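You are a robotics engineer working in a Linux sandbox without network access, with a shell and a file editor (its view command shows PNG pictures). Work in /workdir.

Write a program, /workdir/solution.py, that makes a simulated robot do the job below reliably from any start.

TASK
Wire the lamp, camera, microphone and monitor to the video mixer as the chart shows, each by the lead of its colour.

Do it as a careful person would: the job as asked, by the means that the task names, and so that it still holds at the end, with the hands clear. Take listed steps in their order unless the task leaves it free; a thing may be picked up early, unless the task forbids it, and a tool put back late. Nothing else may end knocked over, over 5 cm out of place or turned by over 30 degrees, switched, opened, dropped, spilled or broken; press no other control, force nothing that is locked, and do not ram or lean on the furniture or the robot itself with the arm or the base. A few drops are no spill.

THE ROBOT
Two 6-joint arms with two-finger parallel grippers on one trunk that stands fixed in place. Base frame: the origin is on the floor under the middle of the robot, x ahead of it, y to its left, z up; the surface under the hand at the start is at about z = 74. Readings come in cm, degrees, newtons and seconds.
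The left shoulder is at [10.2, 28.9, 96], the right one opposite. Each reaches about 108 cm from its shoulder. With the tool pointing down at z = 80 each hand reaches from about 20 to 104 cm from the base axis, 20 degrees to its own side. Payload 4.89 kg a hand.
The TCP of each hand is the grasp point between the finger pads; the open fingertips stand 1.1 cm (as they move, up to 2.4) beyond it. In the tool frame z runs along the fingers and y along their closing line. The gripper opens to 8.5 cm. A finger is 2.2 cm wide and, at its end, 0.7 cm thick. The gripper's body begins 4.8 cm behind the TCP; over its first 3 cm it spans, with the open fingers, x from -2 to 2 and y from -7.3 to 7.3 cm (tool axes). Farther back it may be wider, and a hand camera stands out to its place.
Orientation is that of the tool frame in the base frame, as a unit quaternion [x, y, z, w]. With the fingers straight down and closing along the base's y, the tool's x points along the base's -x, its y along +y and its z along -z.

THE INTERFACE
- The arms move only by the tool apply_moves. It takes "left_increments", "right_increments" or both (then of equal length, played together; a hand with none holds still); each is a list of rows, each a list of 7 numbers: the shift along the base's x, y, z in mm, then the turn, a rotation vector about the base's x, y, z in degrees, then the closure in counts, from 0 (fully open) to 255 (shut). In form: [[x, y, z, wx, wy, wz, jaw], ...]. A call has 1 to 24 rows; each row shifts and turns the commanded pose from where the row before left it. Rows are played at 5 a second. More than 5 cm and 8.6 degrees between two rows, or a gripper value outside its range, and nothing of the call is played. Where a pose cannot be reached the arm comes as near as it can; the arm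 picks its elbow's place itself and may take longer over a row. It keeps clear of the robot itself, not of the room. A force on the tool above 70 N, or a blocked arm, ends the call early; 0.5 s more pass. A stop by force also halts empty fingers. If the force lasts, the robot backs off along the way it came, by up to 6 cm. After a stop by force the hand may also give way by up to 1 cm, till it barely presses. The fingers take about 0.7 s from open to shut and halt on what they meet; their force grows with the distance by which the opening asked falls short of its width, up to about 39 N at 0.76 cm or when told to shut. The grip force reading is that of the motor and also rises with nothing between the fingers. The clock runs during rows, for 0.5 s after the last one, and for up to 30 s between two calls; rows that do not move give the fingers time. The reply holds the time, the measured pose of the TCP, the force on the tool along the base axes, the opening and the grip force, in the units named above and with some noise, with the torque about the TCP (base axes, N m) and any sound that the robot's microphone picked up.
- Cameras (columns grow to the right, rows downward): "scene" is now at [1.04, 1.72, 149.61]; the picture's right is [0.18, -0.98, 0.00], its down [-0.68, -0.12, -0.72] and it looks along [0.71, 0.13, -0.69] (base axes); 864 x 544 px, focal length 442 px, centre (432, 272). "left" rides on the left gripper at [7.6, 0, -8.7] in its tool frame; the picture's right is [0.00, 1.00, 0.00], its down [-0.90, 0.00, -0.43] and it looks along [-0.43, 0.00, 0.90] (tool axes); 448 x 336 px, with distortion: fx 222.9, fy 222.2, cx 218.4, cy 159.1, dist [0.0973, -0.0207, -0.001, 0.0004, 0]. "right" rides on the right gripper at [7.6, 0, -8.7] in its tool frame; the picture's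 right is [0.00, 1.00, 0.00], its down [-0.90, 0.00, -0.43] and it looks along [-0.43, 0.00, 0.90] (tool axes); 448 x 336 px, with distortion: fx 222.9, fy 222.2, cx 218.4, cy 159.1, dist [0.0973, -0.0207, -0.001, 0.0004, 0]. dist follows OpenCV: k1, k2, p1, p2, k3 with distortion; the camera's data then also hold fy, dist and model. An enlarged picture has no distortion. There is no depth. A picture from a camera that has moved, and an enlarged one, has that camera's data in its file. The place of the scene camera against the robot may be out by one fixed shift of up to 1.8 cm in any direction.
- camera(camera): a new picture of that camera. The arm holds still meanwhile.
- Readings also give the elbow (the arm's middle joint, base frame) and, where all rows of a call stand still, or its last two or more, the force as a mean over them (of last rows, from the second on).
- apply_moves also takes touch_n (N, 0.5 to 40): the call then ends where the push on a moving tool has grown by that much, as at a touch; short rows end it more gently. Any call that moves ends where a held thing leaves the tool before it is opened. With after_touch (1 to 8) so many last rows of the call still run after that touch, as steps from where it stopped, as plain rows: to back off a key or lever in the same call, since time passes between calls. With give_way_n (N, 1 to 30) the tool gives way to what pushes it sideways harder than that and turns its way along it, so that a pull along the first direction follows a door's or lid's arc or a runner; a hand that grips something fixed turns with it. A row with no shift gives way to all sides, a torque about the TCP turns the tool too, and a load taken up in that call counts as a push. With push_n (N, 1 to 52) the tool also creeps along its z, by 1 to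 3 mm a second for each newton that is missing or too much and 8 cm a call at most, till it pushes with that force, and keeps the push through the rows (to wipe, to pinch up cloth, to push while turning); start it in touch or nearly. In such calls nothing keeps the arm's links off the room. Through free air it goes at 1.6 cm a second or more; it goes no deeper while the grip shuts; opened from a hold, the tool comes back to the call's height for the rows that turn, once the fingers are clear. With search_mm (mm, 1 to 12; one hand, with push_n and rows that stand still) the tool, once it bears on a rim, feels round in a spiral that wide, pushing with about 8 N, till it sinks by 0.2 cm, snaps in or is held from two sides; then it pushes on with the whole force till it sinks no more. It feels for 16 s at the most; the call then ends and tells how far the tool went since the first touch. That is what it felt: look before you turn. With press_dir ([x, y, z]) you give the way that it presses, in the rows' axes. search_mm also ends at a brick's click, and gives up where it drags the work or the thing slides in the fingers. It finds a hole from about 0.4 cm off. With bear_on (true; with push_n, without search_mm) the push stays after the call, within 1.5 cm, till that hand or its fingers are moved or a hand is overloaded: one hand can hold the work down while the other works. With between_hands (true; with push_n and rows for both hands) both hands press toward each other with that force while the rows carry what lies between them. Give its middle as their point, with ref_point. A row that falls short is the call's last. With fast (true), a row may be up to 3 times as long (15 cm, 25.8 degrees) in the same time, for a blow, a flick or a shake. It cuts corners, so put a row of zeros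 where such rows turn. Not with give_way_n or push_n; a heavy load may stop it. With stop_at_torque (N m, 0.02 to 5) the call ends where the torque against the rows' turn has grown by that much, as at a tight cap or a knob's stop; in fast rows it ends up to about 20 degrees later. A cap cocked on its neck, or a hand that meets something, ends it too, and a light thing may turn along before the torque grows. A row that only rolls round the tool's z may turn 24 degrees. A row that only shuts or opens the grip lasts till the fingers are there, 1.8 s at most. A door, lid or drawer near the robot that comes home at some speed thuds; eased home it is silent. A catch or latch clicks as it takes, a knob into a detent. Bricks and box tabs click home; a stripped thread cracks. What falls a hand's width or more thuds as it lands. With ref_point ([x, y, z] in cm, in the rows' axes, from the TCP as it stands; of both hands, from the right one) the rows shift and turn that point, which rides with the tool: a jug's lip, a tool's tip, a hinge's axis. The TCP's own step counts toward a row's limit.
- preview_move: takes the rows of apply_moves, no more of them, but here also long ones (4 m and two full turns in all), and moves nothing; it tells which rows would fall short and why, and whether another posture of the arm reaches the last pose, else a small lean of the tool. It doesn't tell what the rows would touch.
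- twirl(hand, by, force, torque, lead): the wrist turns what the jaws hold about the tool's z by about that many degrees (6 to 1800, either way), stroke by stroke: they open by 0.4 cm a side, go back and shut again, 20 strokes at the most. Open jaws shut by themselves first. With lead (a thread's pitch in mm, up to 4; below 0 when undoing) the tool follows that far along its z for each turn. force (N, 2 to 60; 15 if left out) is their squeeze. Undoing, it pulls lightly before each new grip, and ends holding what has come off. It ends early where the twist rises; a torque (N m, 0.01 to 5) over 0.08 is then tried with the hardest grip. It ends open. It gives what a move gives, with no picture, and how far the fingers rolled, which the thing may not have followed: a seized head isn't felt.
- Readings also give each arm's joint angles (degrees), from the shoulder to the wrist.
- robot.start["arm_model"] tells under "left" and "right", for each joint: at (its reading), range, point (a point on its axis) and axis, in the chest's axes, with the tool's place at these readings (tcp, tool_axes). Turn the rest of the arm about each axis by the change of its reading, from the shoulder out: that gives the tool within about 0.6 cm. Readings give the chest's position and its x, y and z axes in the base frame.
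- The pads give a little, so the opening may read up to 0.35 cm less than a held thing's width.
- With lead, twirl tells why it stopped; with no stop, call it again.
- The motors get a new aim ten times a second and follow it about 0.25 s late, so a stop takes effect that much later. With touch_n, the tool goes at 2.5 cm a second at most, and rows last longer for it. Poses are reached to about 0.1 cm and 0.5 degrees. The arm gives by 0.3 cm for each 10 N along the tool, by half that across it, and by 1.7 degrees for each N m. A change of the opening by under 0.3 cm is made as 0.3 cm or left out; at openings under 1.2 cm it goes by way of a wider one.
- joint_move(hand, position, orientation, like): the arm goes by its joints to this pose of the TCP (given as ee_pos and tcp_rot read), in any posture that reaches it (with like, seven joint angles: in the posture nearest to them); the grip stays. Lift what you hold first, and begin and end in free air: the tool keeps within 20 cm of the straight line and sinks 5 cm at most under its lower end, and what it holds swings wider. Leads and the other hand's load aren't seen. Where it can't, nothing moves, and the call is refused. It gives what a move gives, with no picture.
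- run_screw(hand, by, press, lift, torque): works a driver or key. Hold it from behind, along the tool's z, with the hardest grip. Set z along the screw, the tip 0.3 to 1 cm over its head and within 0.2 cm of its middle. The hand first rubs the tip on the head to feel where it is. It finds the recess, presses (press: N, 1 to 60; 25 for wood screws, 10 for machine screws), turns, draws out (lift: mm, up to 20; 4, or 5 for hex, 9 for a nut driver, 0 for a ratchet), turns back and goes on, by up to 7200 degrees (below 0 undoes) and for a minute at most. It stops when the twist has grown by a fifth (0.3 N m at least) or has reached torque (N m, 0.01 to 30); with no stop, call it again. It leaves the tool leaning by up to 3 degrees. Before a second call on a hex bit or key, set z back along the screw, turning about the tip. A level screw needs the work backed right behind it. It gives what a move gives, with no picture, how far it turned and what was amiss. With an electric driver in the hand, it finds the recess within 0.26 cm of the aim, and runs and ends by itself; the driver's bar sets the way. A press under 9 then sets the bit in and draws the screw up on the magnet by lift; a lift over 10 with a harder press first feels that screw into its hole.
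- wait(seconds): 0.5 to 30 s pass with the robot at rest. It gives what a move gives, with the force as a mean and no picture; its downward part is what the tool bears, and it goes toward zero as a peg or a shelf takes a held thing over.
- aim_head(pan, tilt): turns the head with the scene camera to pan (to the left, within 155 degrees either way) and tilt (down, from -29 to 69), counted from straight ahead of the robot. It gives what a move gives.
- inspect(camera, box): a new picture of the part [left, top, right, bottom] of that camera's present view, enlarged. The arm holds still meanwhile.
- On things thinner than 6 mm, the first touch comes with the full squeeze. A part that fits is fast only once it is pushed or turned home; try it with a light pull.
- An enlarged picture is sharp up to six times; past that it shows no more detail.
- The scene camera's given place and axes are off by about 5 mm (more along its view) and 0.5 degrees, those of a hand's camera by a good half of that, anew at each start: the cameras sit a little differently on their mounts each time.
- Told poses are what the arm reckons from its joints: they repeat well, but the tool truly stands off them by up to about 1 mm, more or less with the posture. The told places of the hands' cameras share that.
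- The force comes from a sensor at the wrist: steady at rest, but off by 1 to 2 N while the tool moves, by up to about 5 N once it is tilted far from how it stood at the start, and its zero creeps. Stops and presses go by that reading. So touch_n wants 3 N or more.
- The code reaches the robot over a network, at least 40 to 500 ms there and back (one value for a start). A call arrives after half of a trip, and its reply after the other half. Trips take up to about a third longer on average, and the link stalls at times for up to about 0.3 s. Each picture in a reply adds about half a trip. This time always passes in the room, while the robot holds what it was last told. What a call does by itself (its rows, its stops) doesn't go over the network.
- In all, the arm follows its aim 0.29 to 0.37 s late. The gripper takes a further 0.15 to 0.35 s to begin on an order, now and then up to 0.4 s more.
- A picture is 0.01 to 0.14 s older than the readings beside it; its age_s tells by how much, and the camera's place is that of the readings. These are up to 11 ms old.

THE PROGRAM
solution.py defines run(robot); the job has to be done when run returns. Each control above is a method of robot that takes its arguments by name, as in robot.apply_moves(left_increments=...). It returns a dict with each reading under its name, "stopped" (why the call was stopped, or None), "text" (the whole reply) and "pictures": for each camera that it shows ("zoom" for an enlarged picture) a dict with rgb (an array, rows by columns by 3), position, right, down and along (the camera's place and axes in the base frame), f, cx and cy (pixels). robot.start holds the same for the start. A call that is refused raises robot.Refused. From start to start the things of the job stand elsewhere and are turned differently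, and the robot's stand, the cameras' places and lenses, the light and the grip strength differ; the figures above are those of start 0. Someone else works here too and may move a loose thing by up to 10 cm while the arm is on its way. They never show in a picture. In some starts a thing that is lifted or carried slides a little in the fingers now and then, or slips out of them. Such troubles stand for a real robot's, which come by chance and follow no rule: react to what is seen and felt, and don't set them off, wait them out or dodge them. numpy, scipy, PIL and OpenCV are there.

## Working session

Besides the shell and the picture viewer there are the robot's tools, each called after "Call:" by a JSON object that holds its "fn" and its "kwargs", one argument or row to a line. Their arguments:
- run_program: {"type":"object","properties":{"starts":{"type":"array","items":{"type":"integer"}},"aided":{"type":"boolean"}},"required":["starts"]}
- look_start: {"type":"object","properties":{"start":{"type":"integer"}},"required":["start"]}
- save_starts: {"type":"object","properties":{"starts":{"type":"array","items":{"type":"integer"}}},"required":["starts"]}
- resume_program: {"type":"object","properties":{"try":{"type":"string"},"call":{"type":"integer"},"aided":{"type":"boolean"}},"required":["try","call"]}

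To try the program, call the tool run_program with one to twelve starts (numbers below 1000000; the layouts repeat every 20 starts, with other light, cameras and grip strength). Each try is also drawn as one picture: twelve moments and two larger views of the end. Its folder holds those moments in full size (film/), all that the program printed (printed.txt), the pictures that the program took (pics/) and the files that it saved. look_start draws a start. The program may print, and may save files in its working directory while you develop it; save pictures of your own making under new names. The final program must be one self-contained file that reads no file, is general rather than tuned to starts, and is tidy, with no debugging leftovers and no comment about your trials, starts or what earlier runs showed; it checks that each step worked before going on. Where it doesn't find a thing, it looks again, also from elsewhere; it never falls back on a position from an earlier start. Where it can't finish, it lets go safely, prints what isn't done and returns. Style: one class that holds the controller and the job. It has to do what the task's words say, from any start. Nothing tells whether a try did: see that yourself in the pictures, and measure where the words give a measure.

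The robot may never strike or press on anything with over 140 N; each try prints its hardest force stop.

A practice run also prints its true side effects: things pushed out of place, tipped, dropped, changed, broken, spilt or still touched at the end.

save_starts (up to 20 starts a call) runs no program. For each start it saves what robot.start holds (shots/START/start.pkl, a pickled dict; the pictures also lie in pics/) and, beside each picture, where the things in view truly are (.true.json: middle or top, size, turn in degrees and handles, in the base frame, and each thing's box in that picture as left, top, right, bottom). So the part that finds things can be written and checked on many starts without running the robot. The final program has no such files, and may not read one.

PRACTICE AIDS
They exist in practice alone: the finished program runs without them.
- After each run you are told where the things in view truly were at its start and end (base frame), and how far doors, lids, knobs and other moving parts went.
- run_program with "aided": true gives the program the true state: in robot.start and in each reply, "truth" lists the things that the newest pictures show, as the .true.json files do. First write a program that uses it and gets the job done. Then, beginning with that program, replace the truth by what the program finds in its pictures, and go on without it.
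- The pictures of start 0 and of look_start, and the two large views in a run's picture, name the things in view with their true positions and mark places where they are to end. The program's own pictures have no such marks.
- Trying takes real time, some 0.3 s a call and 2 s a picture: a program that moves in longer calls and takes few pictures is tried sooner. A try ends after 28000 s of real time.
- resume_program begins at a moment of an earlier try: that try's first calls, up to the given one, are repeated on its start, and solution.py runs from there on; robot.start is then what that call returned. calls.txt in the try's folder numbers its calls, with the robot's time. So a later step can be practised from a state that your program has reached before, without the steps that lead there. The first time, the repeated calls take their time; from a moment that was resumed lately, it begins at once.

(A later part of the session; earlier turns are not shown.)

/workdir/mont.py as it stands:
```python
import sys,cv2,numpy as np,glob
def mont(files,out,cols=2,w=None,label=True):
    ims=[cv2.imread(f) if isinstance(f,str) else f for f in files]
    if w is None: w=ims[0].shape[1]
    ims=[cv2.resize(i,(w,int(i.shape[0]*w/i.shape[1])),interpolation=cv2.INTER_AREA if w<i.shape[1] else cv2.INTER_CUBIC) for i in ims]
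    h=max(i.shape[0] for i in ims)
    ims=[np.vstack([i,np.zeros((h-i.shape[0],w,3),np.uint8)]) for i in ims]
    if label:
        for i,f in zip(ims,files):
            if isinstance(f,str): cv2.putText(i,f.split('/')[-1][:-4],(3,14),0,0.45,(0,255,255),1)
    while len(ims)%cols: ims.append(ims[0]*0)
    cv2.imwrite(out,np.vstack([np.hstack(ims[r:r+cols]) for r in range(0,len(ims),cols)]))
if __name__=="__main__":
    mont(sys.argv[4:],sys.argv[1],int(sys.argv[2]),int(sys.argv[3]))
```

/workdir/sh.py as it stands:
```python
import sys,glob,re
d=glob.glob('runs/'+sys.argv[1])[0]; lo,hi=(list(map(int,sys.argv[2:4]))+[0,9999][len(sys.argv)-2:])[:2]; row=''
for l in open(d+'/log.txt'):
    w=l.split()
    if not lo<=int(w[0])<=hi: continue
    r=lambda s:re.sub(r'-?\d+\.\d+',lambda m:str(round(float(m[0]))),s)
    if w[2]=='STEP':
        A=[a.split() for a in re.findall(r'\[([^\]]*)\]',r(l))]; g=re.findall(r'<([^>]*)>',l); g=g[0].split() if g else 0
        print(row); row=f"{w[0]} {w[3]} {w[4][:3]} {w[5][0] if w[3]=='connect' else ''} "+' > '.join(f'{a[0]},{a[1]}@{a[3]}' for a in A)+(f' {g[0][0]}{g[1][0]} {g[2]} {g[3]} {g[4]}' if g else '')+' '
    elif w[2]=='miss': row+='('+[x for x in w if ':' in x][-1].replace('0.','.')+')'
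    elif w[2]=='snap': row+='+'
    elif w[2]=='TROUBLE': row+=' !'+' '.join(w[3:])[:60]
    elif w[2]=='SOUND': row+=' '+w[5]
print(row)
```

Call:
{"fn": "run_program", "kwargs": {
  "starts": [467,480,484,486,487,488,491,492,494,495,497,498]
}}

```text
start 467: the program ran to its end; ended at 890 s after 525 calls; force stops 0; side effects: none; picture: runs/067_start467/film.png
truly, at the start (base frame, cm): red lead middle [72.8, 25.1, 74.4]; red plug middle [67.6, 36.2, 74.6], turned -119.0 degrees; red plug middle [60.3, 24.3, 74.6], turned -120.0 degrees; blue lead middle [74.4, 22.5, 74.3]; blue plug middle [64.6, 30.3, 74.6], turned -96.0 degrees; blue plug middle [63.8, 16.3, 74.6], turned -95.0 degrees; yellow lead middle [78.5, -7.9, 74.3]; yellow plug middle [68.3, -15.1, 74.6], turned -88.0 degrees; yellow plug middle [67.9, -1.1, 74.6], turned -89.0 degrees; green lead middle [64.9, -31.4, 74.3]; green plug middle [55.0, -38.7, 74.6], turned -88.0 degrees; green plug middle [54.5, -24.7, 74.6], turned -88.0 degrees; field monitor middle [81.5, -29.0, 83.0], turned -90.0 degrees; desk microphone middle [81.5, -17.0, 84.0], turned -90.0 degrees; video camera middle [86.0, 18.5, 82.0], turned -93.0 degrees; video lamp middle [83.3, 32.7, 84.2], turned -75.0 degrees
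truly, at the end (base frame, cm): red lead middle [74.8, 20.7, 80.2]; red plug middle [79.7, 8.6, 80.3], turned -89.0 degrees; red plug middle [76.6, 30.8, 77.0], turned 106.0 degrees; blue lead middle [77.1, 15.8, 79.3]; blue plug middle [79.7, 4.6, 80.4], turned -90.0 degrees; blue plug middle [78.5, 18.9, 77.0], turned 89.0 degrees; yellow lead middle [71.3, -9.9, 77.8]; yellow plug middle [79.7, -3.5, 80.1], turned -91.0 degrees; yellow plug middle [73.3, -17.1, 77.0], turned 91.0 degrees; green lead middle [76.1, -17.8, 83.2]; green plug middle [74.5, -29.0, 77.0], turned 90.0 degrees; green plug middle [79.7, -7.4, 80.4], turned -90.0 degrees; brown carton back bottom flap middle [61.1, 80.0, 75.3], turned to 0.0 degrees (shut 90.0, open 0.0)
truly, parts that move: brown carton right bottom flap turns from 90 (shut) to 0 (open) degrees: -0 at the start, -0 to -0 on the way, -0 at the end; brown carton back bottom flap turns from 90 (shut) to 0 (open) degrees: 0 at the start, 0 to 0 on the way, 0 at the end; brown carton right top flap turns from 90 (shut) to 0 (open) degrees: -0 at the start, -0 to -0 on the way, -0 at the end
Setback with the MIC lead: the plug did not go in
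All four leads are plugged in.

start 480: the program ran to its end; ended at 738 s after 456 calls; force stops 0; side effects: none; picture: runs/067_start480/film.png
truly, at the start (base frame, cm): red lead middle [85.6, 35.9, 74.4]; red plug middle [79.3, 46.6, 74.6], turned -107.0 degrees; red plug middle [72.9, 31.4, 74.6], turned -104.0 degrees; blue lead middle [85.8, 35.5, 74.3]; blue plug middle [73.9, 39.4, 74.6], turned -76.0 degrees; blue plug middle [78.0, 25.4, 74.6], turned -69.0 degrees; yellow lead middle [82.7, 13.2, 74.3]; yellow plug middle [72.9, 5.3, 74.6], turned -85.0 degrees; yellow plug middle [71.7, 19.2, 74.6], turned -85.0 degrees; green lead middle [78.7, -7.6, 74.3]; green plug middle [68.1, -13.9, 74.6], turned -94.0 degrees; green plug middle [69.0, 0.1, 74.6], turned -94.0 degrees
truly, at the end (base frame, cm): red lead middle [86.2, 30.1, 79.5]; red plug middle [92.1, 18.4, 80.3], turned -96.0 degrees; red plug middle [91.9, 41.8, 77.0], turned 108.0 degrees; blue lead middle [88.0, 21.5, 83.1]; blue plug middle [83.6, 28.8, 76.9], turned 94.0 degrees; blue plug middle [91.7, 14.4, 80.4], turned -96.0 degrees; yellow lead middle [84.4, 1.9, 79.9]; yellow plug middle [90.7, 6.5, 80.1], turned -97.0 degrees; yellow plug middle [84.7, -7.0, 77.0], turned 90.0 degrees; green lead middle [84.6, -10.4, 80.0]; green plug middle [84.4, -18.8, 77.0], turned 86.0 degrees; green plug middle [90.2, 2.4, 80.4], turned -98.0 degrees
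truly, parts that move: brown carton back bottom flap turns from 90 (shut) to 0 (open) degrees: 0 at the start, 0 to 0 on the way, 0 at the end
All four leads are plugged in.

start 484: the program ran to its end; ended at 1224 s after 752 calls; force stops 0; side effects: none; picture: runs/067_start484/film.png
truly, at the start (base frame, cm): red lead middle [72.8, 41.9, 74.3]; red plug middle [61.9, 47.8, 74.6], turned -84.0 degrees; red plug middle [63.4, 33.9, 74.6], turned -84.0 degrees; blue lead middle [76.8, 14.9, 74.3]; blue plug middle [66.7, 22.1, 74.6], turned -91.0 degrees; blue plug middle [66.5, 8.1, 74.6], turned -91.0 degrees; yellow lead middle [73.3, 2.9, 74.4]; yellow plug middle [66.6, 0.7, 74.6], turned -89.0 degrees; yellow plug middle [66.2, 14.7, 74.6], turned -89.0 degrees; green lead middle [75.5, -23.2, 74.5]; green plug middle [71.3, -28.4, 74.6], turned -88.0 degrees; green plug middle [70.8, -14.4, 74.6], turned -88.0 degrees; video camera middle [82.1, 23.5, 82.1], turned -87.0 degrees; video lamp middle [85.4, 36.7, 84.2], turned -90.0 degrees; field monitor middle [81.5, -24.0, 83.0], turned -90.0 degrees; desk microphone middle [81.7, -11.5, 84.0], turned -94.0 degrees
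truly, at the end (base frame, cm): red lead middle [77.3, 25.1, 79.9]; red plug middle [78.4, 36.7, 77.0], turned 90.0 degrees; red plug middle [79.7, 13.5, 80.3], turned -89.0 degrees; blue lead middle [76.0, 14.9, 81.1]; blue plug middle [79.7, 9.5, 80.4], turned 89.0 degrees; blue plug middle [74.6, 23.1, 77.0], turned -85.0 degrees; yellow lead middle [76.6, -3.9, 80.5]; yellow plug middle [74.9, -11.1, 77.0], turned 86.0 degrees; yellow plug middle [79.7, 1.5, 80.1], turned -90.0 degrees; green lead middle [75.3, -11.8, 80.8]; green plug middle [74.4, -23.8, 77.0], turned 85.0 degrees; green plug middle [79.7, -2.5, 80.4], turned -89.0 degrees
truly, parts that move: brown carton right bottom flap turns from 90 (shut) to 0 (open) degrees: -0 at the start, -0 to -0 on the way, -0 at the end; brown carton right wall turns from 90 (shut) to 0 (open) degrees: 2 at the start, 2 to 2 on the way, 2 at the end; brown carton back bottom flap turns from 90 (shut) to 0 (open) degrees: 0 at the start, 0 to 0 on the way, 0 at the end
Setback with the LAMP lead: stopped in row 2 (left hand): the held thing left the tool; the commanded pose is now the measured one
Setback with the CAMERA lead: the plug did not go in
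Setback with the CAMERA lead: the fingers closed to 2.28 cm on the blue plug
All four leads are plugged in.

start 486: the program ran to its end; ended at 1546 s after 881 calls; force stops 0; side effects: none; picture: runs/067_start486/film.png
truly, at the start (base frame, cm): red lead middle [72.4, 28.3, 74.5]; red plug middle [67.3, 30.0, 74.6], turned -93.0 degrees; red plug middle [66.6, 16.0, 74.6], turned -93.0 degrees; blue lead middle [70.1, 11.9, 74.5]; blue plug middle [66.0, 24.5, 74.6], turned -123.0 degrees; blue plug middle [58.4, 12.8, 74.6], turned -123.0 degrees; yellow lead middle [75.3, 4.6, 74.3]; yellow plug middle [64.6, -1.9, 74.6], turned -93.0 degrees; yellow plug middle [65.2, 12.1, 74.6], turned -93.0 degrees; green lead middle [70.6, -23.7, 74.3]; green plug middle [63.0, -31.2, 74.6], turned -73.0 degrees; green plug middle [59.0, -17.8, 74.6], turned -73.0 degrees; video lamp middle [80.1, 36.9, 84.2], turned -87.0 degrees; video camera middle [79.6, 23.6, 82.0], turned -87.0 degrees; desk microphone middle [79.3, -11.6, 84.0], turned -91.0 degrees; field monitor middle [81.1, -24.6, 83.0], turned -89.0 degrees
truly, at the end (base frame, cm): red lead middle [73.9, 25.2, 79.0]; red plug middle [73.1, 36.6, 77.0], turned 93.0 degrees; red plug middle [78.9, 13.2, 80.3], turned -88.0 degrees; blue lead middle [68.4, 13.5, 79.6]; blue plug middle [60.3, 23.7, 75.1], turned -70.0 degrees; blue plug middle [78.9, 9.4, 80.5], turned -89.0 degrees; yellow lead middle [72.5, -8.0, 79.5]; yellow plug middle [72.4, -11.5, 77.0], turned 89.0 degrees; yellow plug middle [79.2, 1.2, 80.1], turned -90.0 degrees; green lead middle [75.5, -14.0, 81.5]; green plug middle [74.0, -24.7, 77.0], turned 92.0 degrees; green plug middle [79.3, -2.8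, 80.4], turned -90.0 degrees; brown carton back bottom flap middle [61.1, 85.0, 75.3], turned to 0.0 degrees (shut 90.0, open 0.0)
truly, parts that move: brown carton right bottom flap turns from 90 (shut) to 0 (open) degrees: -0 at the start, -0 to -0 on the way, -0 at the end; brown carton back bottom flap turns from 90 (shut) to 0 (open) degrees: 0 at the start, 0 to 0 on the way, 0 at the end
Setback with the CAMERA lead: the blue plug does not show clearly
Setback with the CAMERA lead: the blue plug does not show clearly
Setback with the CAMERA lead: the blue plug does not show clearly
Setback with the CAMERA lead: the blue plug does not show clearly
Setback with the CAMERA lead: the blue plug does not show clearly
Setback with the CAMERA lead: the blue plug does not show clearly
Setback with the CAMERA lead: the fingers closed to 1.2 cm on the blue plug
Setback with the CAMERA lead: the blue plug does not show clearly
Setback with the CAMERA lead: the fingers closed to 1.2 cm on the blue plug
Setback with the CAMERA lead: the fingers closed to 1.2 cm on the blue plug
Setback with the CAMERA lead: the fingers closed to 1.2 cm on the blue plug
Not plugged in: CAMERA lead at the device

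start 487: the program ran to its end; ended at 674 s after 422 calls; force stops 0; side effects: none; picture: runs/067_start487/film.png
truly, at the start (base frame, cm): red lead middle [72.8, 25.1, 74.4]; red plug middle [67.6, 36.2, 74.6], turned -119.0 degrees; red plug middle [60.3, 24.3, 74.6], turned -120.0 degrees; blue lead middle [74.4, 22.5, 74.3]; blue plug middle [64.6, 30.3, 74.6], turned -96.0 degrees; blue plug middle [63.8, 16.3, 74.6], turned -95.0 degrees; yellow lead middle [78.5, -7.9, 74.3]; yellow plug middle [68.3, -15.1, 74.6], turned -88.0 degrees; yellow plug middle [67.9, -1.1, 74.6], turned -89.0 degrees; green lead middle [64.9, -31.4, 74.3]; green plug middle [55.0, -38.7, 74.6], turned -88.0 degrees; green plug middle [54.5, -24.7, 74.6], turned -88.0 degrees; field monitor middle [81.5, -29.0, 83.0], turned -90.0 degrees; desk microphone middle [81.5, -17.0, 84.0], turned -90.0 degrees; video lamp middle [83.3, 32.7, 84.2], turned -75.0 degrees; video camera middle [86.0, 18.5, 82.0], turned -93.0 degrees
truly, at the end (base frame, cm): red lead middle [74.9, 20.6, 80.2]; red plug middle [79.7, 8.6, 80.3], turned -90.0 degrees; red plug middle [76.6, 30.8, 77.0], turned 106.0 degrees; blue lead middle [77.1, 15.8, 79.4]; blue plug middle [79.7, 4.5, 80.4], turned -89.0 degrees; blue plug middle [78.5, 18.9, 77.0], turned 87.0 degrees; yellow lead middle [76.9, -8.4, 79.9]; yellow plug middle [74.6, -17.0, 77.0], turned 90.0 degrees; yellow plug middle [79.7, -3.4, 80.1], turned -90.0 degrees; green lead middle [76.6, -17.9, 83.2]; green plug middle [74.5, -29.0, 77.0], turned 90.0 degrees; green plug middle [79.7, -7.5, 80.4], turned -90.0 degrees; brown carton back bottom flap middle [61.1, 80.0, 75.3], turned to 0.0 degrees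 (shut 90.0, open 0.0)
truly, parts that move: brown carton right bottom flap turns from 90 (shut) to 0 (open) degrees: -0 at the start, -0 to -0 on the way, -0 at the end; brown carton back bottom flap turns from 90 (shut) to 0 (open) degrees: 0 at the start, 0 to 0 on the way, 0 at the end
All four leads are plugged in.

start 488: the program ran to its end; ended at 1100 s after 635 calls; force stops 0; side effects: none; picture: runs/067_start488/film.png
truly, at the start (base frame, cm): red lead middle [71.4, 40.7, 74.3]; red plug middle [64.4, 50.9, 74.6], turned -111.0 degrees; red plug middle [59.4, 37.8, 74.6], turned -111.0 degrees; blue lead middle [71.6, 5.5, 74.3]; blue plug middle [62.8, 14.1, 74.6], turned -100.0 degrees; blue plug middle [60.3, 0.3, 74.6], turned -100.0 degrees; yellow lead middle [75.9, 1.9, 74.4]; yellow plug middle [68.1, -8.0, 74.6], turned -72.0 degrees; yellow plug middle [63.7, 5.2, 74.6], turned -73.0 degrees; green lead middle [71.4, -16.2, 74.3]; green plug middle [64.1, -26.2, 74.6], turned -70.0 degrees; green plug middle [59.4, -13.0, 74.6], turned -70.0 degrees; video camera middle [82.0, 28.5, 82.0], turned -87.0 degrees; video lamp middle [86.2, 41.8, 84.2], turned -89.0 degrees; desk microphone middle [81.5, -7.0, 84.0], turned -90.0 degrees; red tape gun middle [72.4, 65.4, 76.9], turned 10.0 degrees
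truly, at the end (base frame, cm): red lead middle [78.0, 28.5, 81.5]; red plug middle [79.0, 41.6, 77.0], turned 92.0 degrees; red plug middle [81.6, 18.0, 80.3], turned -89.0 degrees; blue lead middle [75.4, 16.2, 78.1]; blue plug middle [74.4, 28.1, 77.0], turned 93.0 degrees; blue plug middle [81.7, 14.0, 80.4], turned -90.0 degrees; yellow lead middle [77.3, 3.1, 78.7]; yellow plug middle [74.7, -7.0, 77.0], turned 90.0 degrees; yellow plug middle [81.8, 6.0, 80.1], turned -90.0 degrees; green lead middle [76.9, -7.1, 77.6]; green plug middle [78.3, -20.1, 77.0], turned 91.0 degrees; green plug middle [81.9, 2.0, 80.4], turned -89.0 degrees
truly, parts that move: brown carton right bottom flap turns from 90 (shut) to 0 (open) degrees: -0 at the start, -0 to -0 on the way, -0 at the end
All four leads are plugged in.

start 491: the program ran to its end; ended at 1402 s after 897 calls; force stops 0; side effects: none; picture: runs/067_start491/film.png
truly, at the start (base frame, cm): red lead middle [75.7, 36.3, 74.3]; red plug middle [71.9, 45.9, 74.6], turned -117.0 degrees; red plug middle [65.5, 33.4, 74.6], turned -117.0 degrees; blue lead middle [68.6, 23.7, 74.3]; blue plug middle [58.7, 32.7, 74.6], turned -91.0 degrees; blue plug middle [58.5, 18.7, 74.6], turned -91.0 degrees; yellow lead middle [75.1, -15.3, 75.0]; yellow plug middle [65.3, -23.6, 74.6], turned -120.0 degrees; yellow plug middle [72.3, -11.5, 74.6], turned -120.0 degrees; green lead middle [73.0, -24.1, 74.3]; green plug middle [68.0, -30.7, 74.6], turned -70.0 degrees; green plug middle [63.1, -17.6, 74.6], turned -70.0 degrees; video camera middle [83.2, 23.8, 82.0], turned -89.0 degrees; video lamp middle [83.3, 36.6, 84.2], turned -94.0 degrees; field monitor middle [80.7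, -24.5, 83.0], turned -86.0 degrees; video mixer middle [82.5, 5.5, 76.4], turned -90.0 degrees
truly, at the end (base frame, cm): red lead middle [76.3, 24.7, 82.3]; red plug middle [76.2, 37.1, 77.0], turned 87.0 degrees; red plug middle [79.6, 13.5, 80.3], turned -89.0 degrees; blue lead middle [74.9, 19.6, 79.9]; blue plug middle [75.6, 23.6, 77.0], turned 91.0 degrees; blue plug middle [79.5, 9.5, 80.4], turned -89.0 degrees; yellow lead middle [76.8, -2.3, 83.7]; yellow plug middle [76.5, -11.6, 77.0], turned 88.0 degrees; yellow plug middle [79.5, 1.5, 80.1], turned -90.0 degrees; green lead middle [76.0, -13.5, 81.8]; green plug middle [73.7, -25.0, 77.0], turned 94.0 degrees; green plug middle [79.5, -2.5, 80.4], turned -92.0 degrees
truly, parts that move: brown carton right bottom flap turns from 90 (shut) to 0 (open) degrees: -0 at the start, -0 to -0 on the way, -0 at the end; brown carton back bottom flap turns from 90 (shut) to 0 (open) degrees: 0 at the start, 0 to 0 on the way, 0 at the end; brown carton back wall turns from 90 (shut) to 0 (open) degrees: 178 at the start, 178 to 178 on the way, 178 at the end
Setback with the MIC lead: the plug did not go in
Setback with the MIC lead: the plug did not go in
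Setback with the MIC lead: the plug did not go in
All four leads are plugged in.

start 492: the program ran to its end; ended at 1254 s after 672 calls; force stops 0; side effects: none; picture: runs/067_start492/film.png
truly, at the start (base frame, cm): red lead middle [72.3, 39.6, 74.3]; red plug middle [65.4, 49.9, 74.6], turned -112.0 degrees; red plug middle [60.2, 36.9, 74.6], turned -112.0 degrees; blue lead middle [74.1, 19.6, 74.6]; blue plug middle [71.1, 26.0, 74.6], turned -110.0 degrees; blue plug middle [66.4, 12.8, 74.6], turned -110.0 degrees; yellow lead middle [73.2, -3.3, 74.3]; yellow plug middle [61.2, -6.8, 74.6], turned -107.0 degrees; yellow plug middle [65.4, 6.5, 74.6], turned -107.0 degrees; green lead middle [67.6, -18.7, 74.3]; green plug middle [60.3, -28.6, 74.6], turned -71.0 degrees; green plug middle [55.7, -15.4, 74.6], turned -71.0 degrees; video lamp middle [79.4, 41.6, 84.3], turned -86.0 degrees; video camera middle [81.8, 28.4, 82.0], turned -92.0 degrees; field monitor middle [81.8, -20.7, 83.0], turned -97.0 degrees; red tape gun middle [72.4, 65.4, 76.9], turned 10.0 degrees
truly, at the end (base frame, cm): red lead middle [73.0, 26.4, 78.1]; red plug middle [72.3, 41.0, 77.0], turned 99.0 degrees; red plug middle [78.4, 17.9, 80.4], turned -92.0 degrees; blue lead middle [63.0, 35.1, 75.4]; blue plug middle [48.4, 36.6, 69.8], turned 166.0 degrees; blue plug middle [74.1, 28.8, 77.0], turned 84.0 degrees; yellow lead middle [75.4, -4.1, 78.8]; yellow plug middle [78.5, 5.9, 80.1], turned -90.0 degrees; yellow plug middle [77.5, -7.0, 77.0], turned 91.0 degrees; green lead middle [72.9, -5.8, 79.0]; green plug middle [78.6, 1.9, 80.4], turned -90.0 degrees; green plug middle [74.8, -19.7, 77.0], turned 81.0 degrees
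truly, parts that move: brown carton right wall turns from 90 (shut) to 0 (open) degrees: 2 at the start, 2 to 2 on the way, 2 at the end
Not plugged in: CAMERA lead at the mixer

start 494: the program ran to its end; ended at 949 s after 554 calls; force stops 0; side effects: none; picture: runs/067_start494/film.png
truly, at the start (base frame, cm): red lead middle [72.0, 41.3, 74.3]; red plug middle [59.8, 43.8, 74.6], turned -67.0 degrees; red plug middle [65.3, 30.9, 74.6], turned -67.0 degrees; blue lead middle [73.7, 15.3, 74.4]; blue plug middle [68.3, 21.4, 74.6], turned -88.0 degrees; blue plug middle [68.9, 7.4, 74.6], turned -88.0 degrees; yellow lead middle [74.2, -5.7, 74.4]; yellow plug middle [65.5, -14.3, 74.6], turned -102.0 degrees; yellow plug middle [68.3, -0.6, 74.6], turned -102.0 degrees; green lead middle [76.7, -27.0, 74.3]; green plug middle [65.8, -32.8, 74.6], turned -96.0 degrees; green plug middle [67.3, -18.9, 74.6], turned -96.0 degrees; field monitor middle [82.0, -24.7, 83.1], turned -92.0 degrees; video camera middle [79.6, 23.6, 82.0], turned -86.0 degrees; video lamp middle [83.2, 37.2, 84.3], turned -85.0 degrees; desk microphone middle [85.7, -11.3, 84.0], turned -91.0 degrees
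truly, at the end (base frame, cm): red lead middle [76.4, 27.5, 81.0]; red plug middle [79.6, 13.5, 80.3], turned -90.0 degrees; red plug middle [76.0, 36.4, 77.0], turned 96.0 degrees; blue lead middle [74.4, 15.0, 81.5]; blue plug middle [72.1, 23.1, 77.0], turned 94.0 degrees; blue plug middle [79.6, 9.5, 80.4], turned -90.0 degrees; yellow lead middle [74.6, -9.3, 81.0]; yellow plug middle [79.6, 1.5, 80.1], turned -90.0 degrees; yellow plug middle [78.9, -11.2, 77.0], turned 89.0 degrees; green lead middle [76.4, -13.1, 79.6]; green plug middle [74.8, -24.2, 77.0], turned 82.0 degrees; green plug middle [79.6, -2.5, 80.4], turned -89.0 degrees; brown carton right bottom flap middle [61.5, 81.5, 74.6], turned to -0.0 degrees (shut 90.0, open 0.0)
truly, parts that move: brown carton right bottom flap turns from 90 (shut) to 0 (open) degrees: -0 at the start, -0 to -0 on the way, -0 at the end; brown carton back bottom flap turns from 90 (shut) to 0 (open) degrees: 0 at the start, 0 to 0 on the way, 0 at the end; brown carton right top flap turns from 90 (shut) to 0 (open) degrees: -0 at the start, -0 to -0 on the way, -0 at the end
Setback with the MONITOR lead: a cable lies against the green plug
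Setback with the MONITOR lead: stopped in row 5 (right hand): the held thing left the tool; the commanded pose is now the measured one
All four leads are plugged in.

start 495: the program ran to its end; ended at 984 s after 595 calls; force stops 0; side effects: none; picture: runs/067_start495/film.png
truly, at the start (base frame, cm): red lead middle [79.8, 37.7, 74.3]; red plug middle [73.1, 48.2, 74.6], turned -113.0 degrees; red plug middle [67.6, 35.3, 74.6], turned -113.0 degrees; blue lead middle [78.4, 5.6, 74.3]; blue plug middle [72.5, 16.5, 74.6], turned -117.0 degrees; blue plug middle [66.2, 4.0, 74.6], turned -117.0 degrees; yellow lead middle [85.0, -0.4, 74.3]; yellow plug middle [75.7, -8.8, 74.7], turned -81.0 degrees; yellow plug middle [73.7, 5.0, 74.6], turned -82.0 degrees; green lead middle [77.9, -10.9, 74.3]; green plug middle [73.2, -22.3, 74.6], turned -57.0 degrees; green plug middle [65.5, -10.6, 74.6], turned -57.0 degrees; video lamp middle [88.8, 41.9, 84.3], turned -89.0 degrees; field monitor middle [89.2, -21.0, 83.0], turned -98.0 degrees; video camera middle [89.1, 28.6, 82.1], turned -90.0 degrees
truly, at the end (base frame, cm): red lead middle [81.2, 28.7, 78.9]; red plug middle [81.8, 41.8, 77.0], turned 91.0 degrees; red plug middle [85.9, 18.1, 80.3], turned -88.0 degrees; blue lead middle [80.2, 25.0, 79.2]; blue plug middle [86.1, 14.1, 80.4], turned 94.0 degrees; blue plug middle [81.4, 28.5, 77.1], turned 91.0 degrees; yellow lead middle [83.3, 4.9, 78.9]; yellow plug middle [85.3, -6.0, 77.0], turned 88.0 degrees; yellow plug middle [86.3, 6.1, 80.1], turned -88.0 degrees; green lead middle [85.0, -8.4, 82.3]; green plug middle [82.1, -19.9, 77.0], turned 80.0 degrees; green plug middle [86.5, 2.1, 80.4], turned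 -87.0 degrees
truly, parts that move: brown carton right wall turns from 90 (shut) to 0 (open) degrees: 2 at the start, 2 to 2 on the way, 2 at the end
Setback with the MIC lead: the right hand fell short
Setback with the LAMP lead: stopped in row 2 (right hand): the held thing left the tool; the commanded pose is now the measured one
All four leads are plugged in.

start 497: the program ran to its end; ended at 718 s after 403 calls; force stops 0; side effects: none; picture: runs/067_start497/film.png
truly, at the start (base frame, cm): red lead middle [71.0, 24.1, 74.3]; red plug middle [60.0, 30.0, 74.6], turned -84.0 degrees; red plug middle [61.5, 16.0, 74.6], turned -84.0 degrees; blue lead middle [68.6, 12.5, 74.4]; blue plug middle [60.8, 22.1, 74.6], turned -107.0 degrees; blue plug middle [56.9, 8.7, 74.6], turned -106.0 degrees; yellow lead middle [72.4, -0.3, 74.4]; yellow plug middle [62.3, -1.1, 74.6], turned -107.0 degrees; yellow plug middle [66.4, 12.3, 74.6], turned -107.0 degrees; green lead middle [68.4, -31.3, 74.3]; green plug middle [56.1, -32.4, 74.6], turned -119.0 degrees; green plug middle [63.0, -20.2, 74.6], turned -119.0 degrees; video lamp middle [87.1, 38.3, 84.2], turned -69.0 degrees; video camera middle [82.0, 24.0, 82.1], turned -90.0 degrees; red tape gun middle [72.4, 60.4, 76.9], turned 10.0 degrees; field monitor middle [81.9, -24.3, 83.0], turned -91.0 degrees
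truly, at the end (base frame, cm): red lead middle [77.1, 25.3, 77.4]; red plug middle [80.5, 35.9, 77.0], turned 110.0 degrees; red plug middle [79.6, 13.5, 80.3], turned -90.0 degrees; blue lead middle [78.4, 14.4, 81.9]; blue plug middle [74.4, 24.0, 77.1], turned 90.0 degrees; blue plug middle [79.6, 9.5, 80.3], turned -90.0 degrees; yellow lead middle [72.3, -3.3, 77.9]; yellow plug middle [79.6, 1.5, 80.1], turned -90.0 degrees; yellow plug middle [76.4, -11.7, 77.0], turned 93.0 degrees; green lead middle [76.6, -10.8, 80.9]; green plug middle [74.9, -24.2, 77.0], turned 89.0 degrees; green plug middle [79.6, -2.5, 80.4], turned -91.0 degrees; brown carton right bottom flap middle [61.5, 81.5, 74.6], turned to -0.0 degrees (shut 90.0, open 0.0)
truly, parts that move: brown carton right bottom flap turns from 90 (shut) to 0 (open) degrees: -0 at the start, -0 to -0 on the way, -0 at the end; brown carton back bottom flap turns from 90 (shut) to 0 (open) degrees: 0 at the start, 0 to 0 on the way, 0 at the end
Setback with the LAMP lead: a cable lies against the red plug
All four leads are plugged in.

start 498: the program ran to its end; ended at 655 s after 414 calls; force stops 0; side effects: none; picture: runs/067_start498/film.png
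truly, at the start (base frame, cm): red lead middle [68.5, 41.6, 74.3]; red plug middle [57.8, 47.8, 74.6], turned -86.0 degrees; red plug middle [58.9, 33.8, 74.6], turned -86.0 degrees; blue lead middle [68.8, 7.6, 74.4]; blue plug middle [58.3, 10.5, 74.6], turned -80.0 degrees; blue plug middle [60.7, -3.3, 74.6], turned -80.0 degrees; yellow lead middle [72.8, 0.9, 75.1]; yellow plug middle [69.1, -1.4, 74.6], turned -76.0 degrees; yellow plug middle [65.7, 12.2, 74.6], turned -76.0 degrees; green lead middle [67.0, -16.4, 74.3]; green plug middle [56.8, -23.3, 74.6], turned -91.0 degrees; green plug middle [56.9, -9.3, 74.6], turned -91.0 degrees; desk microphone middle [83.3, -11.3, 84.0], turned -91.0 degrees; field monitor middle [81.5, -25.6, 83.0], turned -97.0 degrees; video camera middle [82.0, 24.0, 82.0], turned -90.0 degrees; video lamp middle [82.2, 36.5, 84.2], turned -86.0 degrees
truly, at the end (base frame, cm): red lead middle [73.8, 27.0, 80.1]; red plug middle [77.8, 13.1, 80.4], turned -90.0 degrees; red plug middle [75.2, 35.9, 77.0], turned 96.0 degrees; blue lead middle [75.6, 16.1, 83.1]; blue plug middle [74.4, 24.0, 77.0], turned 90.0 degrees; blue plug middle [77.8, 8.9, 80.4], turned -89.0 degrees; yellow lead middle [75.2, -5.2, 78.6]; yellow plug middle [76.5, -11.2, 77.0], turned 89.0 degrees; yellow plug middle [77.8, 1.0, 80.1], turned -90.0 degrees; green lead middle [76.5, -13.1, 82.8]; green plug middle [74.5, -24.7, 77.0], turned 81.0 degrees; green plug middle [77.7, -3.0, 80.4], turned -90.0 degrees
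truly, parts that move: brown carton right bottom flap turns from 90 (shut) to 0 (open) degrees: -0 at the start, -0 to -0 on the way, -0 at the end; brown carton back bottom flap turns from 90 (shut) to 0 (open) degrees: 0 at the start, 0 to 0 on the way, 0 at the end; brown carton right wall turns from 90 (shut) to 0 (open) degrees: 2 at the start, 2 to 2 on the way, 2 at the end
All four leads are plugged in.
```

```bash
cd /workdir && cp -r src src_067 && python sh.py 067_start467; echo; python sh.py 067_start486; echo; python sh.py 067_start492; grep -h drop runs/067_*/log.txt
```

```text
37 free MIC  68,-1@181 lT -20 0.20 0 
114 connect MIC F 63,-14@205 rF 20 0.15 0 (1.86:16) !the plug did not go in
158 connect MON F 55,-39@182 rF 20 0.15 0 +
189 shift MON  54,-24@220 > 56,-35@100 rT 0 0.20 0 
211 shift LAM  67,36@151 > 59,43@-40 lT 0 0.20 0 
233 connect CAM F 64,16@175 lF 20 0.15 0 +
264 shift MIC  53,-2@176 > 56,16@-100 rT 0 0.20 0 
286 connect MIC F 56,16@122 rF 20 0.15 0 +
316 shift MIC  62,-17@111 > 59,1@-80 rT 0 0.20 0 
338 connect LAM F 60,24@162 lF 20 0.15 0 +
369 connect LAM T 62,39@144 lT 34 0.15 0 +
403 shift CAM  64,30@179 > 60,8@80 lT 0 0.20 0 
425 connect MON T 56,-35@283 rT 34 0.15 0 +
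458 connect CAM T 61,8@247 lT 34 0.15 0 +
490 connect MIC T 59,0@106 lT 34 0.15 0 +


37 free MIC  65,-2@177 rT -20 0.20 0 
95 connect MON F 63,-31@197 rF 20 0.15 0 +
126 shift LAM  67,30@177 > 56,50@-60 lT 0 0.20 0 
148 connect MIC F 56,-2@160 rF 20 0.15 0 +
181 shift MON  59,-17@216 > 57,-28@80 rT 0 0.20 0 
203 shift CAM  58,13@146 > 55,-5@80 lT 0 0.20 0 
225 shift CAM  66,25@145 > 54,5@60 lT 0 0.20 0 
247 connect LAM F 56,48@95 lF 20 0.15 0 +
276 connect CAM F 54,5@235 lF 20 0.15 0 +
305 connect MON T 57,-28@255 rT 34 0.15 0 +
338 shift MIC  64,9@116 > 62,-5@80 lT 0 0.20 0 
361 shift MIC  60,-4@219 > 56,-27@80 rT 0 0.20 0 
383 shift CAM  65,-10@267 > 57,-3@-40 rT 0 0.55 0 
405 connect LAM T 62,14@162 lT 34 0.15 0 +
438 connect MIC T 58,-21@279 rT 34 0.15 0 +
474 connect CAM T 55,24@120 lT 34 0.15 0 (.11:11)+ pop,
511 connect CAM F 72,17@37 lF 20 0.15 0  !the blue plug does not show clearly
521 shift CAM  72,17@37 > 62,25@-40 lT 35 0.55 0 
543 connect CAM F 65,28@94 rF 20 0.15 0  !the blue plug does not show clearly
554 shift CAM  65,28@93 > 61,31@-40 lT 0 0.55 0 
576 connect CAM F 65,32@96 lF 20 0.15 0  !the blue plug does not show clearly
586 shift CAM  65,32@96 > 58,29@20 lT 0 0.55 0 
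608 shift CAM  65,31@86 > 61,29@20 lT 0 0.55 0 
630 connect CAM F 62,27@152 lF 12 0.15 0  !the blue plug does not show clearly
642 shift CAM  62,27@151 > 57,27@0 lT 0 0.55 0 
664 connect CAM F 59,30@495 lF 20 0.15 0  !the blue plug does not show clearly
674 connect CAM F 59,30@495 rF 20 0.15 0  !the blue plug does not show clearly
685 shift CAM  59,30@495 > 56,25@60 lT -35 0.55 0 
708 connect CAM F 58,25@197 rF 12 0.15 0  !the fingers closed to 1.2 cm on the blue plug
731 connect CAM F 58,25@19 lF 20 0.15 0  !the blue plug does not show clearly
741 shift CAM  58,25@19 > 57,30@-80 lT 0 0.55 0 
765 shift CAM  60,29@200 > 55,27@20 rT -20 0.55 0 
789 connect CAM F 57,29@186 rF 12 0.15 0  !the fingers closed to 1.2 cm on the blue plug
812 shift CAM  57,29@186 > 59,18@100 lT 0 0.55 0 
835 connect CAM F 60,23@216 lF 20 0.15 0  !the fingers closed to 1.2 cm on the blue plug
858 connect CAM F 60,23@211 lF 20 0.15 0  !the fingers closed to 1.2 cm on the blue plug


35 free MIC  66,6@163 rT -20 0.20 0 
93 free LAM  60,37@158 rT -20 0.20 35 
151 connect MIC F 56,6@186 rF 20 0.15 0 +
186 shift MON  60,-29@200 > 57,-11@-80 rT 0 0.20 0 
208 connect LAM F 65,52@136 lF 12 0.15 0 +
237 shift LAM  55,32@156 > 58,50@-100 lT 0 0.20 0 
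259 connect MON F 56,-16@201 rF 20 0.15 0 +
290 shift CAM  71,25@170 > 61,21@20 lT 0 0.20 0 
312 connect CAM F 66,13@170 lF 20 0.15 0 +
343 tug CAM  52,27@9 > 60,31@9 
373 tug CAM  52,31@9 > 66,25@9 
411 tug CAM  54,27@9 > 63,28@9 
443 tug CAM  54,29@2 > 63,30@2 
474 tug CAM  56,30@3 > 65,30@3 
506 tug CAM  62,32@24 > 71,35@24 
537 tug CAM  53,36@23 > 61,41@23 
566 connect MON T 66,-23@201 rT 28 0.15 0 +
599 connect LAM T 59,49@99 lT 34 0.15 0 +
633 connect MIC T 62,-8@145 rT 34 0.15 0 (.18:11)+
110 t179 drop -0.03
111 t176 drop 0.01
91 t156 drop 0.04
108 t173 drop 0.02
109 t187 drop -0.00
89 t176 drop -0.01
93 t159 drop 0.09
```

```bash
cd /workdir && ls runs/067_start486/sv_* | xargs -n1 basename | tr '\n' ' '; python mont.py my/a.png 3 660 runs/067_start486/sv_0{305,383,405,438,474,511,543,708,858}.jpg; ls runs/067_start492/sv_* | xargs -n1 basename | tr '\n' ' ';  python mont.py my/b.png 3 660 runs/067_start492/sv_0{290,312,343,373,411,443,474,506,566}.jpg; awk '$1>=474 && $1<=560' runs/067_start486/log.txt | cut -c1-230
```

```text
sv_0037.jpg sv_0095.jpg sv_0126.jpg sv_0148.jpg sv_0181.jpg sv_0203.jpg sv_0225.jpg sv_0247.jpg sv_0276.jpg sv_0305.jpg sv_0338.jpg sv_0361.jpg sv_0383.jpg sv_0405.jpg sv_0438.jpg sv_0474.jpg sv_0511.jpg sv_0521.jpg sv_0543.jpg sv_0554.jpg sv_0576.jpg sv_0586.jpg sv_0608.jpg sv_0630.jpg sv_0642.jpg sv_0664.jpg sv_0674.jpg sv_0685.jpg sv_0708.jpg sv_0731.jpg sv_0741.jpg sv_0765.jpg sv_0789.jpg sv_0812.jpg sv_0835.jpg sv_0858.jpg sv_0881.jpg sv_0035.jpg sv_0093.jpg sv_0151.jpg sv_0186.jpg sv_0208.jpg sv_0237.jpg sv_0259.jpg sv_0290.jpg sv_0312.jpg sv_0343.jpg sv_0373.jpg sv_0411.jpg sv_0443.jpg sv_0474.jpg sv_0506.jpg sv_0537.jpg sv_0566.jpg sv_0599.jpg sv_0633.jpg sv_0672.jpg 474 t839 lead LAMP () () ()
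474 t839 lead CAMERA ([55.44 23.79 74.7 120.2 0]) ((None, False)) ()
474 t839 lead MIC () () ()
474 t839 lead MONITOR () () ()
474 t839 options
474 t839 options
474 t839 options
474 t839 options
474 t839 options cCAM:1.9 cCAM:2.1 sCAM:5.2 tCAM:25.5
474 t839 STEP connect CAMERA True [55.44 23.79 74.7 120.2 0] <left True 34 0.15 0 0>
476 t845 sight MIXER [79.11 5.21 78.77 1.17] [0.1 0.01 -0.04 -0.2] 0.66
482 t855 pick CAMERA <left True 34 0.15 0 0> [0.04 -0.17 0 0.01 0] propped [0 -0 -0.2 -0.05 0.68] 0.00 0.48
488 t864 held 2.08 [-0.01 0.02 0 0 0] [-0 -0 2.57] [0.4 0 0.8]
490 t869 slide [-0.02 0 0 0 0] 0.34
492 t870 socket CAMERA True [0.28 -0.03 0] 0.90
493 t872 tension 1.05
494 t874 try 0 0 0.00
496 t876 miss 0.10:8 0.11:11 [-3.2 0.3 11] [0 0 0]
498 t879 try 0 -2 -0.00
504 t886 snap 0.23:5 0.31:8 0.46:9 0.51:12 0.58:14 0.99:12 [0.1 0.1 11.5] [-0.07 -0.04 0]
508 t895 SOUND left heard: pop, thud [38 58 103 0 0 0]
511 t895 lead LAMP () () ()
511 t895 seated? CAMERA False (0.00, -1.62) 0.00 0.10
511 t895 weak plug CAMERA [72.09 16.9 74.7 36.67 0] 0.40
511 t895 weak plug CAMERA [77.54 10.07 74.7 177.52 0] 0.33
511 t895 lead CAMERA ([72.09 16.9 74.7 36.67 0]) ((None, False)) ()
511 t895 lead MIC () () ()
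511 t895 lead MONITOR () () ()
511 t895 options
511 t895 options
511 t895 options
511 t895 options
511 t895 options cCAM:2.4 cCAM:2.6 sCAM:4.6
511 t895 STEP connect CAMERA False [72.09 16.9 74.7 36.67 0] <left False 20 0.15 0 0>
513 t902 sight CAMERA [73.39 23.22 77.1 2.57] [-0.04 -0.11 0 0.34] 0.73
517 t906 pick CAMERA <left False 20 0.15 0 0> [0.05 0.02 0 1.72 0] propped [0.44 0.41 -0.78 -0.04 -0.88] 0.00 0.19
517 t906 TROUBLE the blue plug does not show clearly
521 t911 lead LAMP () () ()
521 t911 weak plug CAMERA [72.08 16.9 74.7 36.66 0] 0.40
521 t911 weak plug CAMERA [77.53 10.07 74.7 177.51 0] 0.33
521 t911 lead CAMERA ([72.08 16.9 74.7 36.66 0]) ((None, False)) ()
521 t911 lead MIC () () ()
521 t911 lead MONITOR () () ()
521 t911 options
521 t911 options
521 t911 options
521 t911 options
521 t911 options cCAM:8.3 cCAM:8.0 sCAM:5.8
521 t911 STEP shift CAMERA [72.08 16.9 74.7 36.66 0] <left True 35 0.55 0 0> [62.41 25.01 77.25 -40 -35 0]
525 t921 pick CAMERA <left True 35 0.55 0 0> [-0.83 -0.51 0 -6.02 0] propped [-0.01 -0 -0.07 0.38 4.68] 0.00 0.10
539 t947 fingers 0
543 t952 lead LAMP () () ()
543 t952 weak plug CAMERA [75.68 11.86 74.7 168.21 0] 0.32
543 t952 lead CAMERA ([65.08 27.8 74.7 94.06 0]) ((None, False)) ()
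543 t952 lead MIC () () ()
543 t952 lead MONITOR () () ()
543 t952 options
543 t952 options
543 t952 options
543 t952 options
543 t952 options cCAM:4.4 cCAM:4.4 sCAM:7.5 tCAM:25.5
543 t952 STEP connect CAMERA False [65.08 27.8 74.7 94.06 0] <right False 20 0.15 0 0>
545 t961 sight CAMERA [73.4 23.25 77.1 2.78] [0.01 0.03 0 0.21] 0.72
549 t967 pick CAMERA <right False 20 0.15 0 0> [-0.1 0.78 0 -1.86 0] propped [-0.12 0.67 -0.72 0.25 0.23] 0.00 0.20
549 t967 TROUBLE the blue plug does not show clearly
554 t975 lead LAMP () () ()
554 t975 weak plug CAMERA [75.52 11.92 74.7 167.93 0] 0.32
554 t975 lead CAMERA ([65.1 27.73 74.7 93.41 0]) ((None, False)) ()
554 t975 lead MIC () () ()
554 t975 lead MONITOR () () ()
554 t975 options
554 t975 options
554 t975 options
554 t975 options
554 t975 options cCAM:9.3 cCAM:9.3 sCAM:6.5 tCAM:25.7
554 t975 STEP shift CAMERA [65.1 27.73 74.7 93.41 0] <left True 0 0.55 0 0> [61.27 30.95 77.05 -40 -0 0]
558 t983 pick CAMERA <left True 0 0.55 0 0> [-0.07 -0.65 0 -8.58 0] propped [0.01 0.22 0.37 -0.28 -2.64] 0.00 0.15
```

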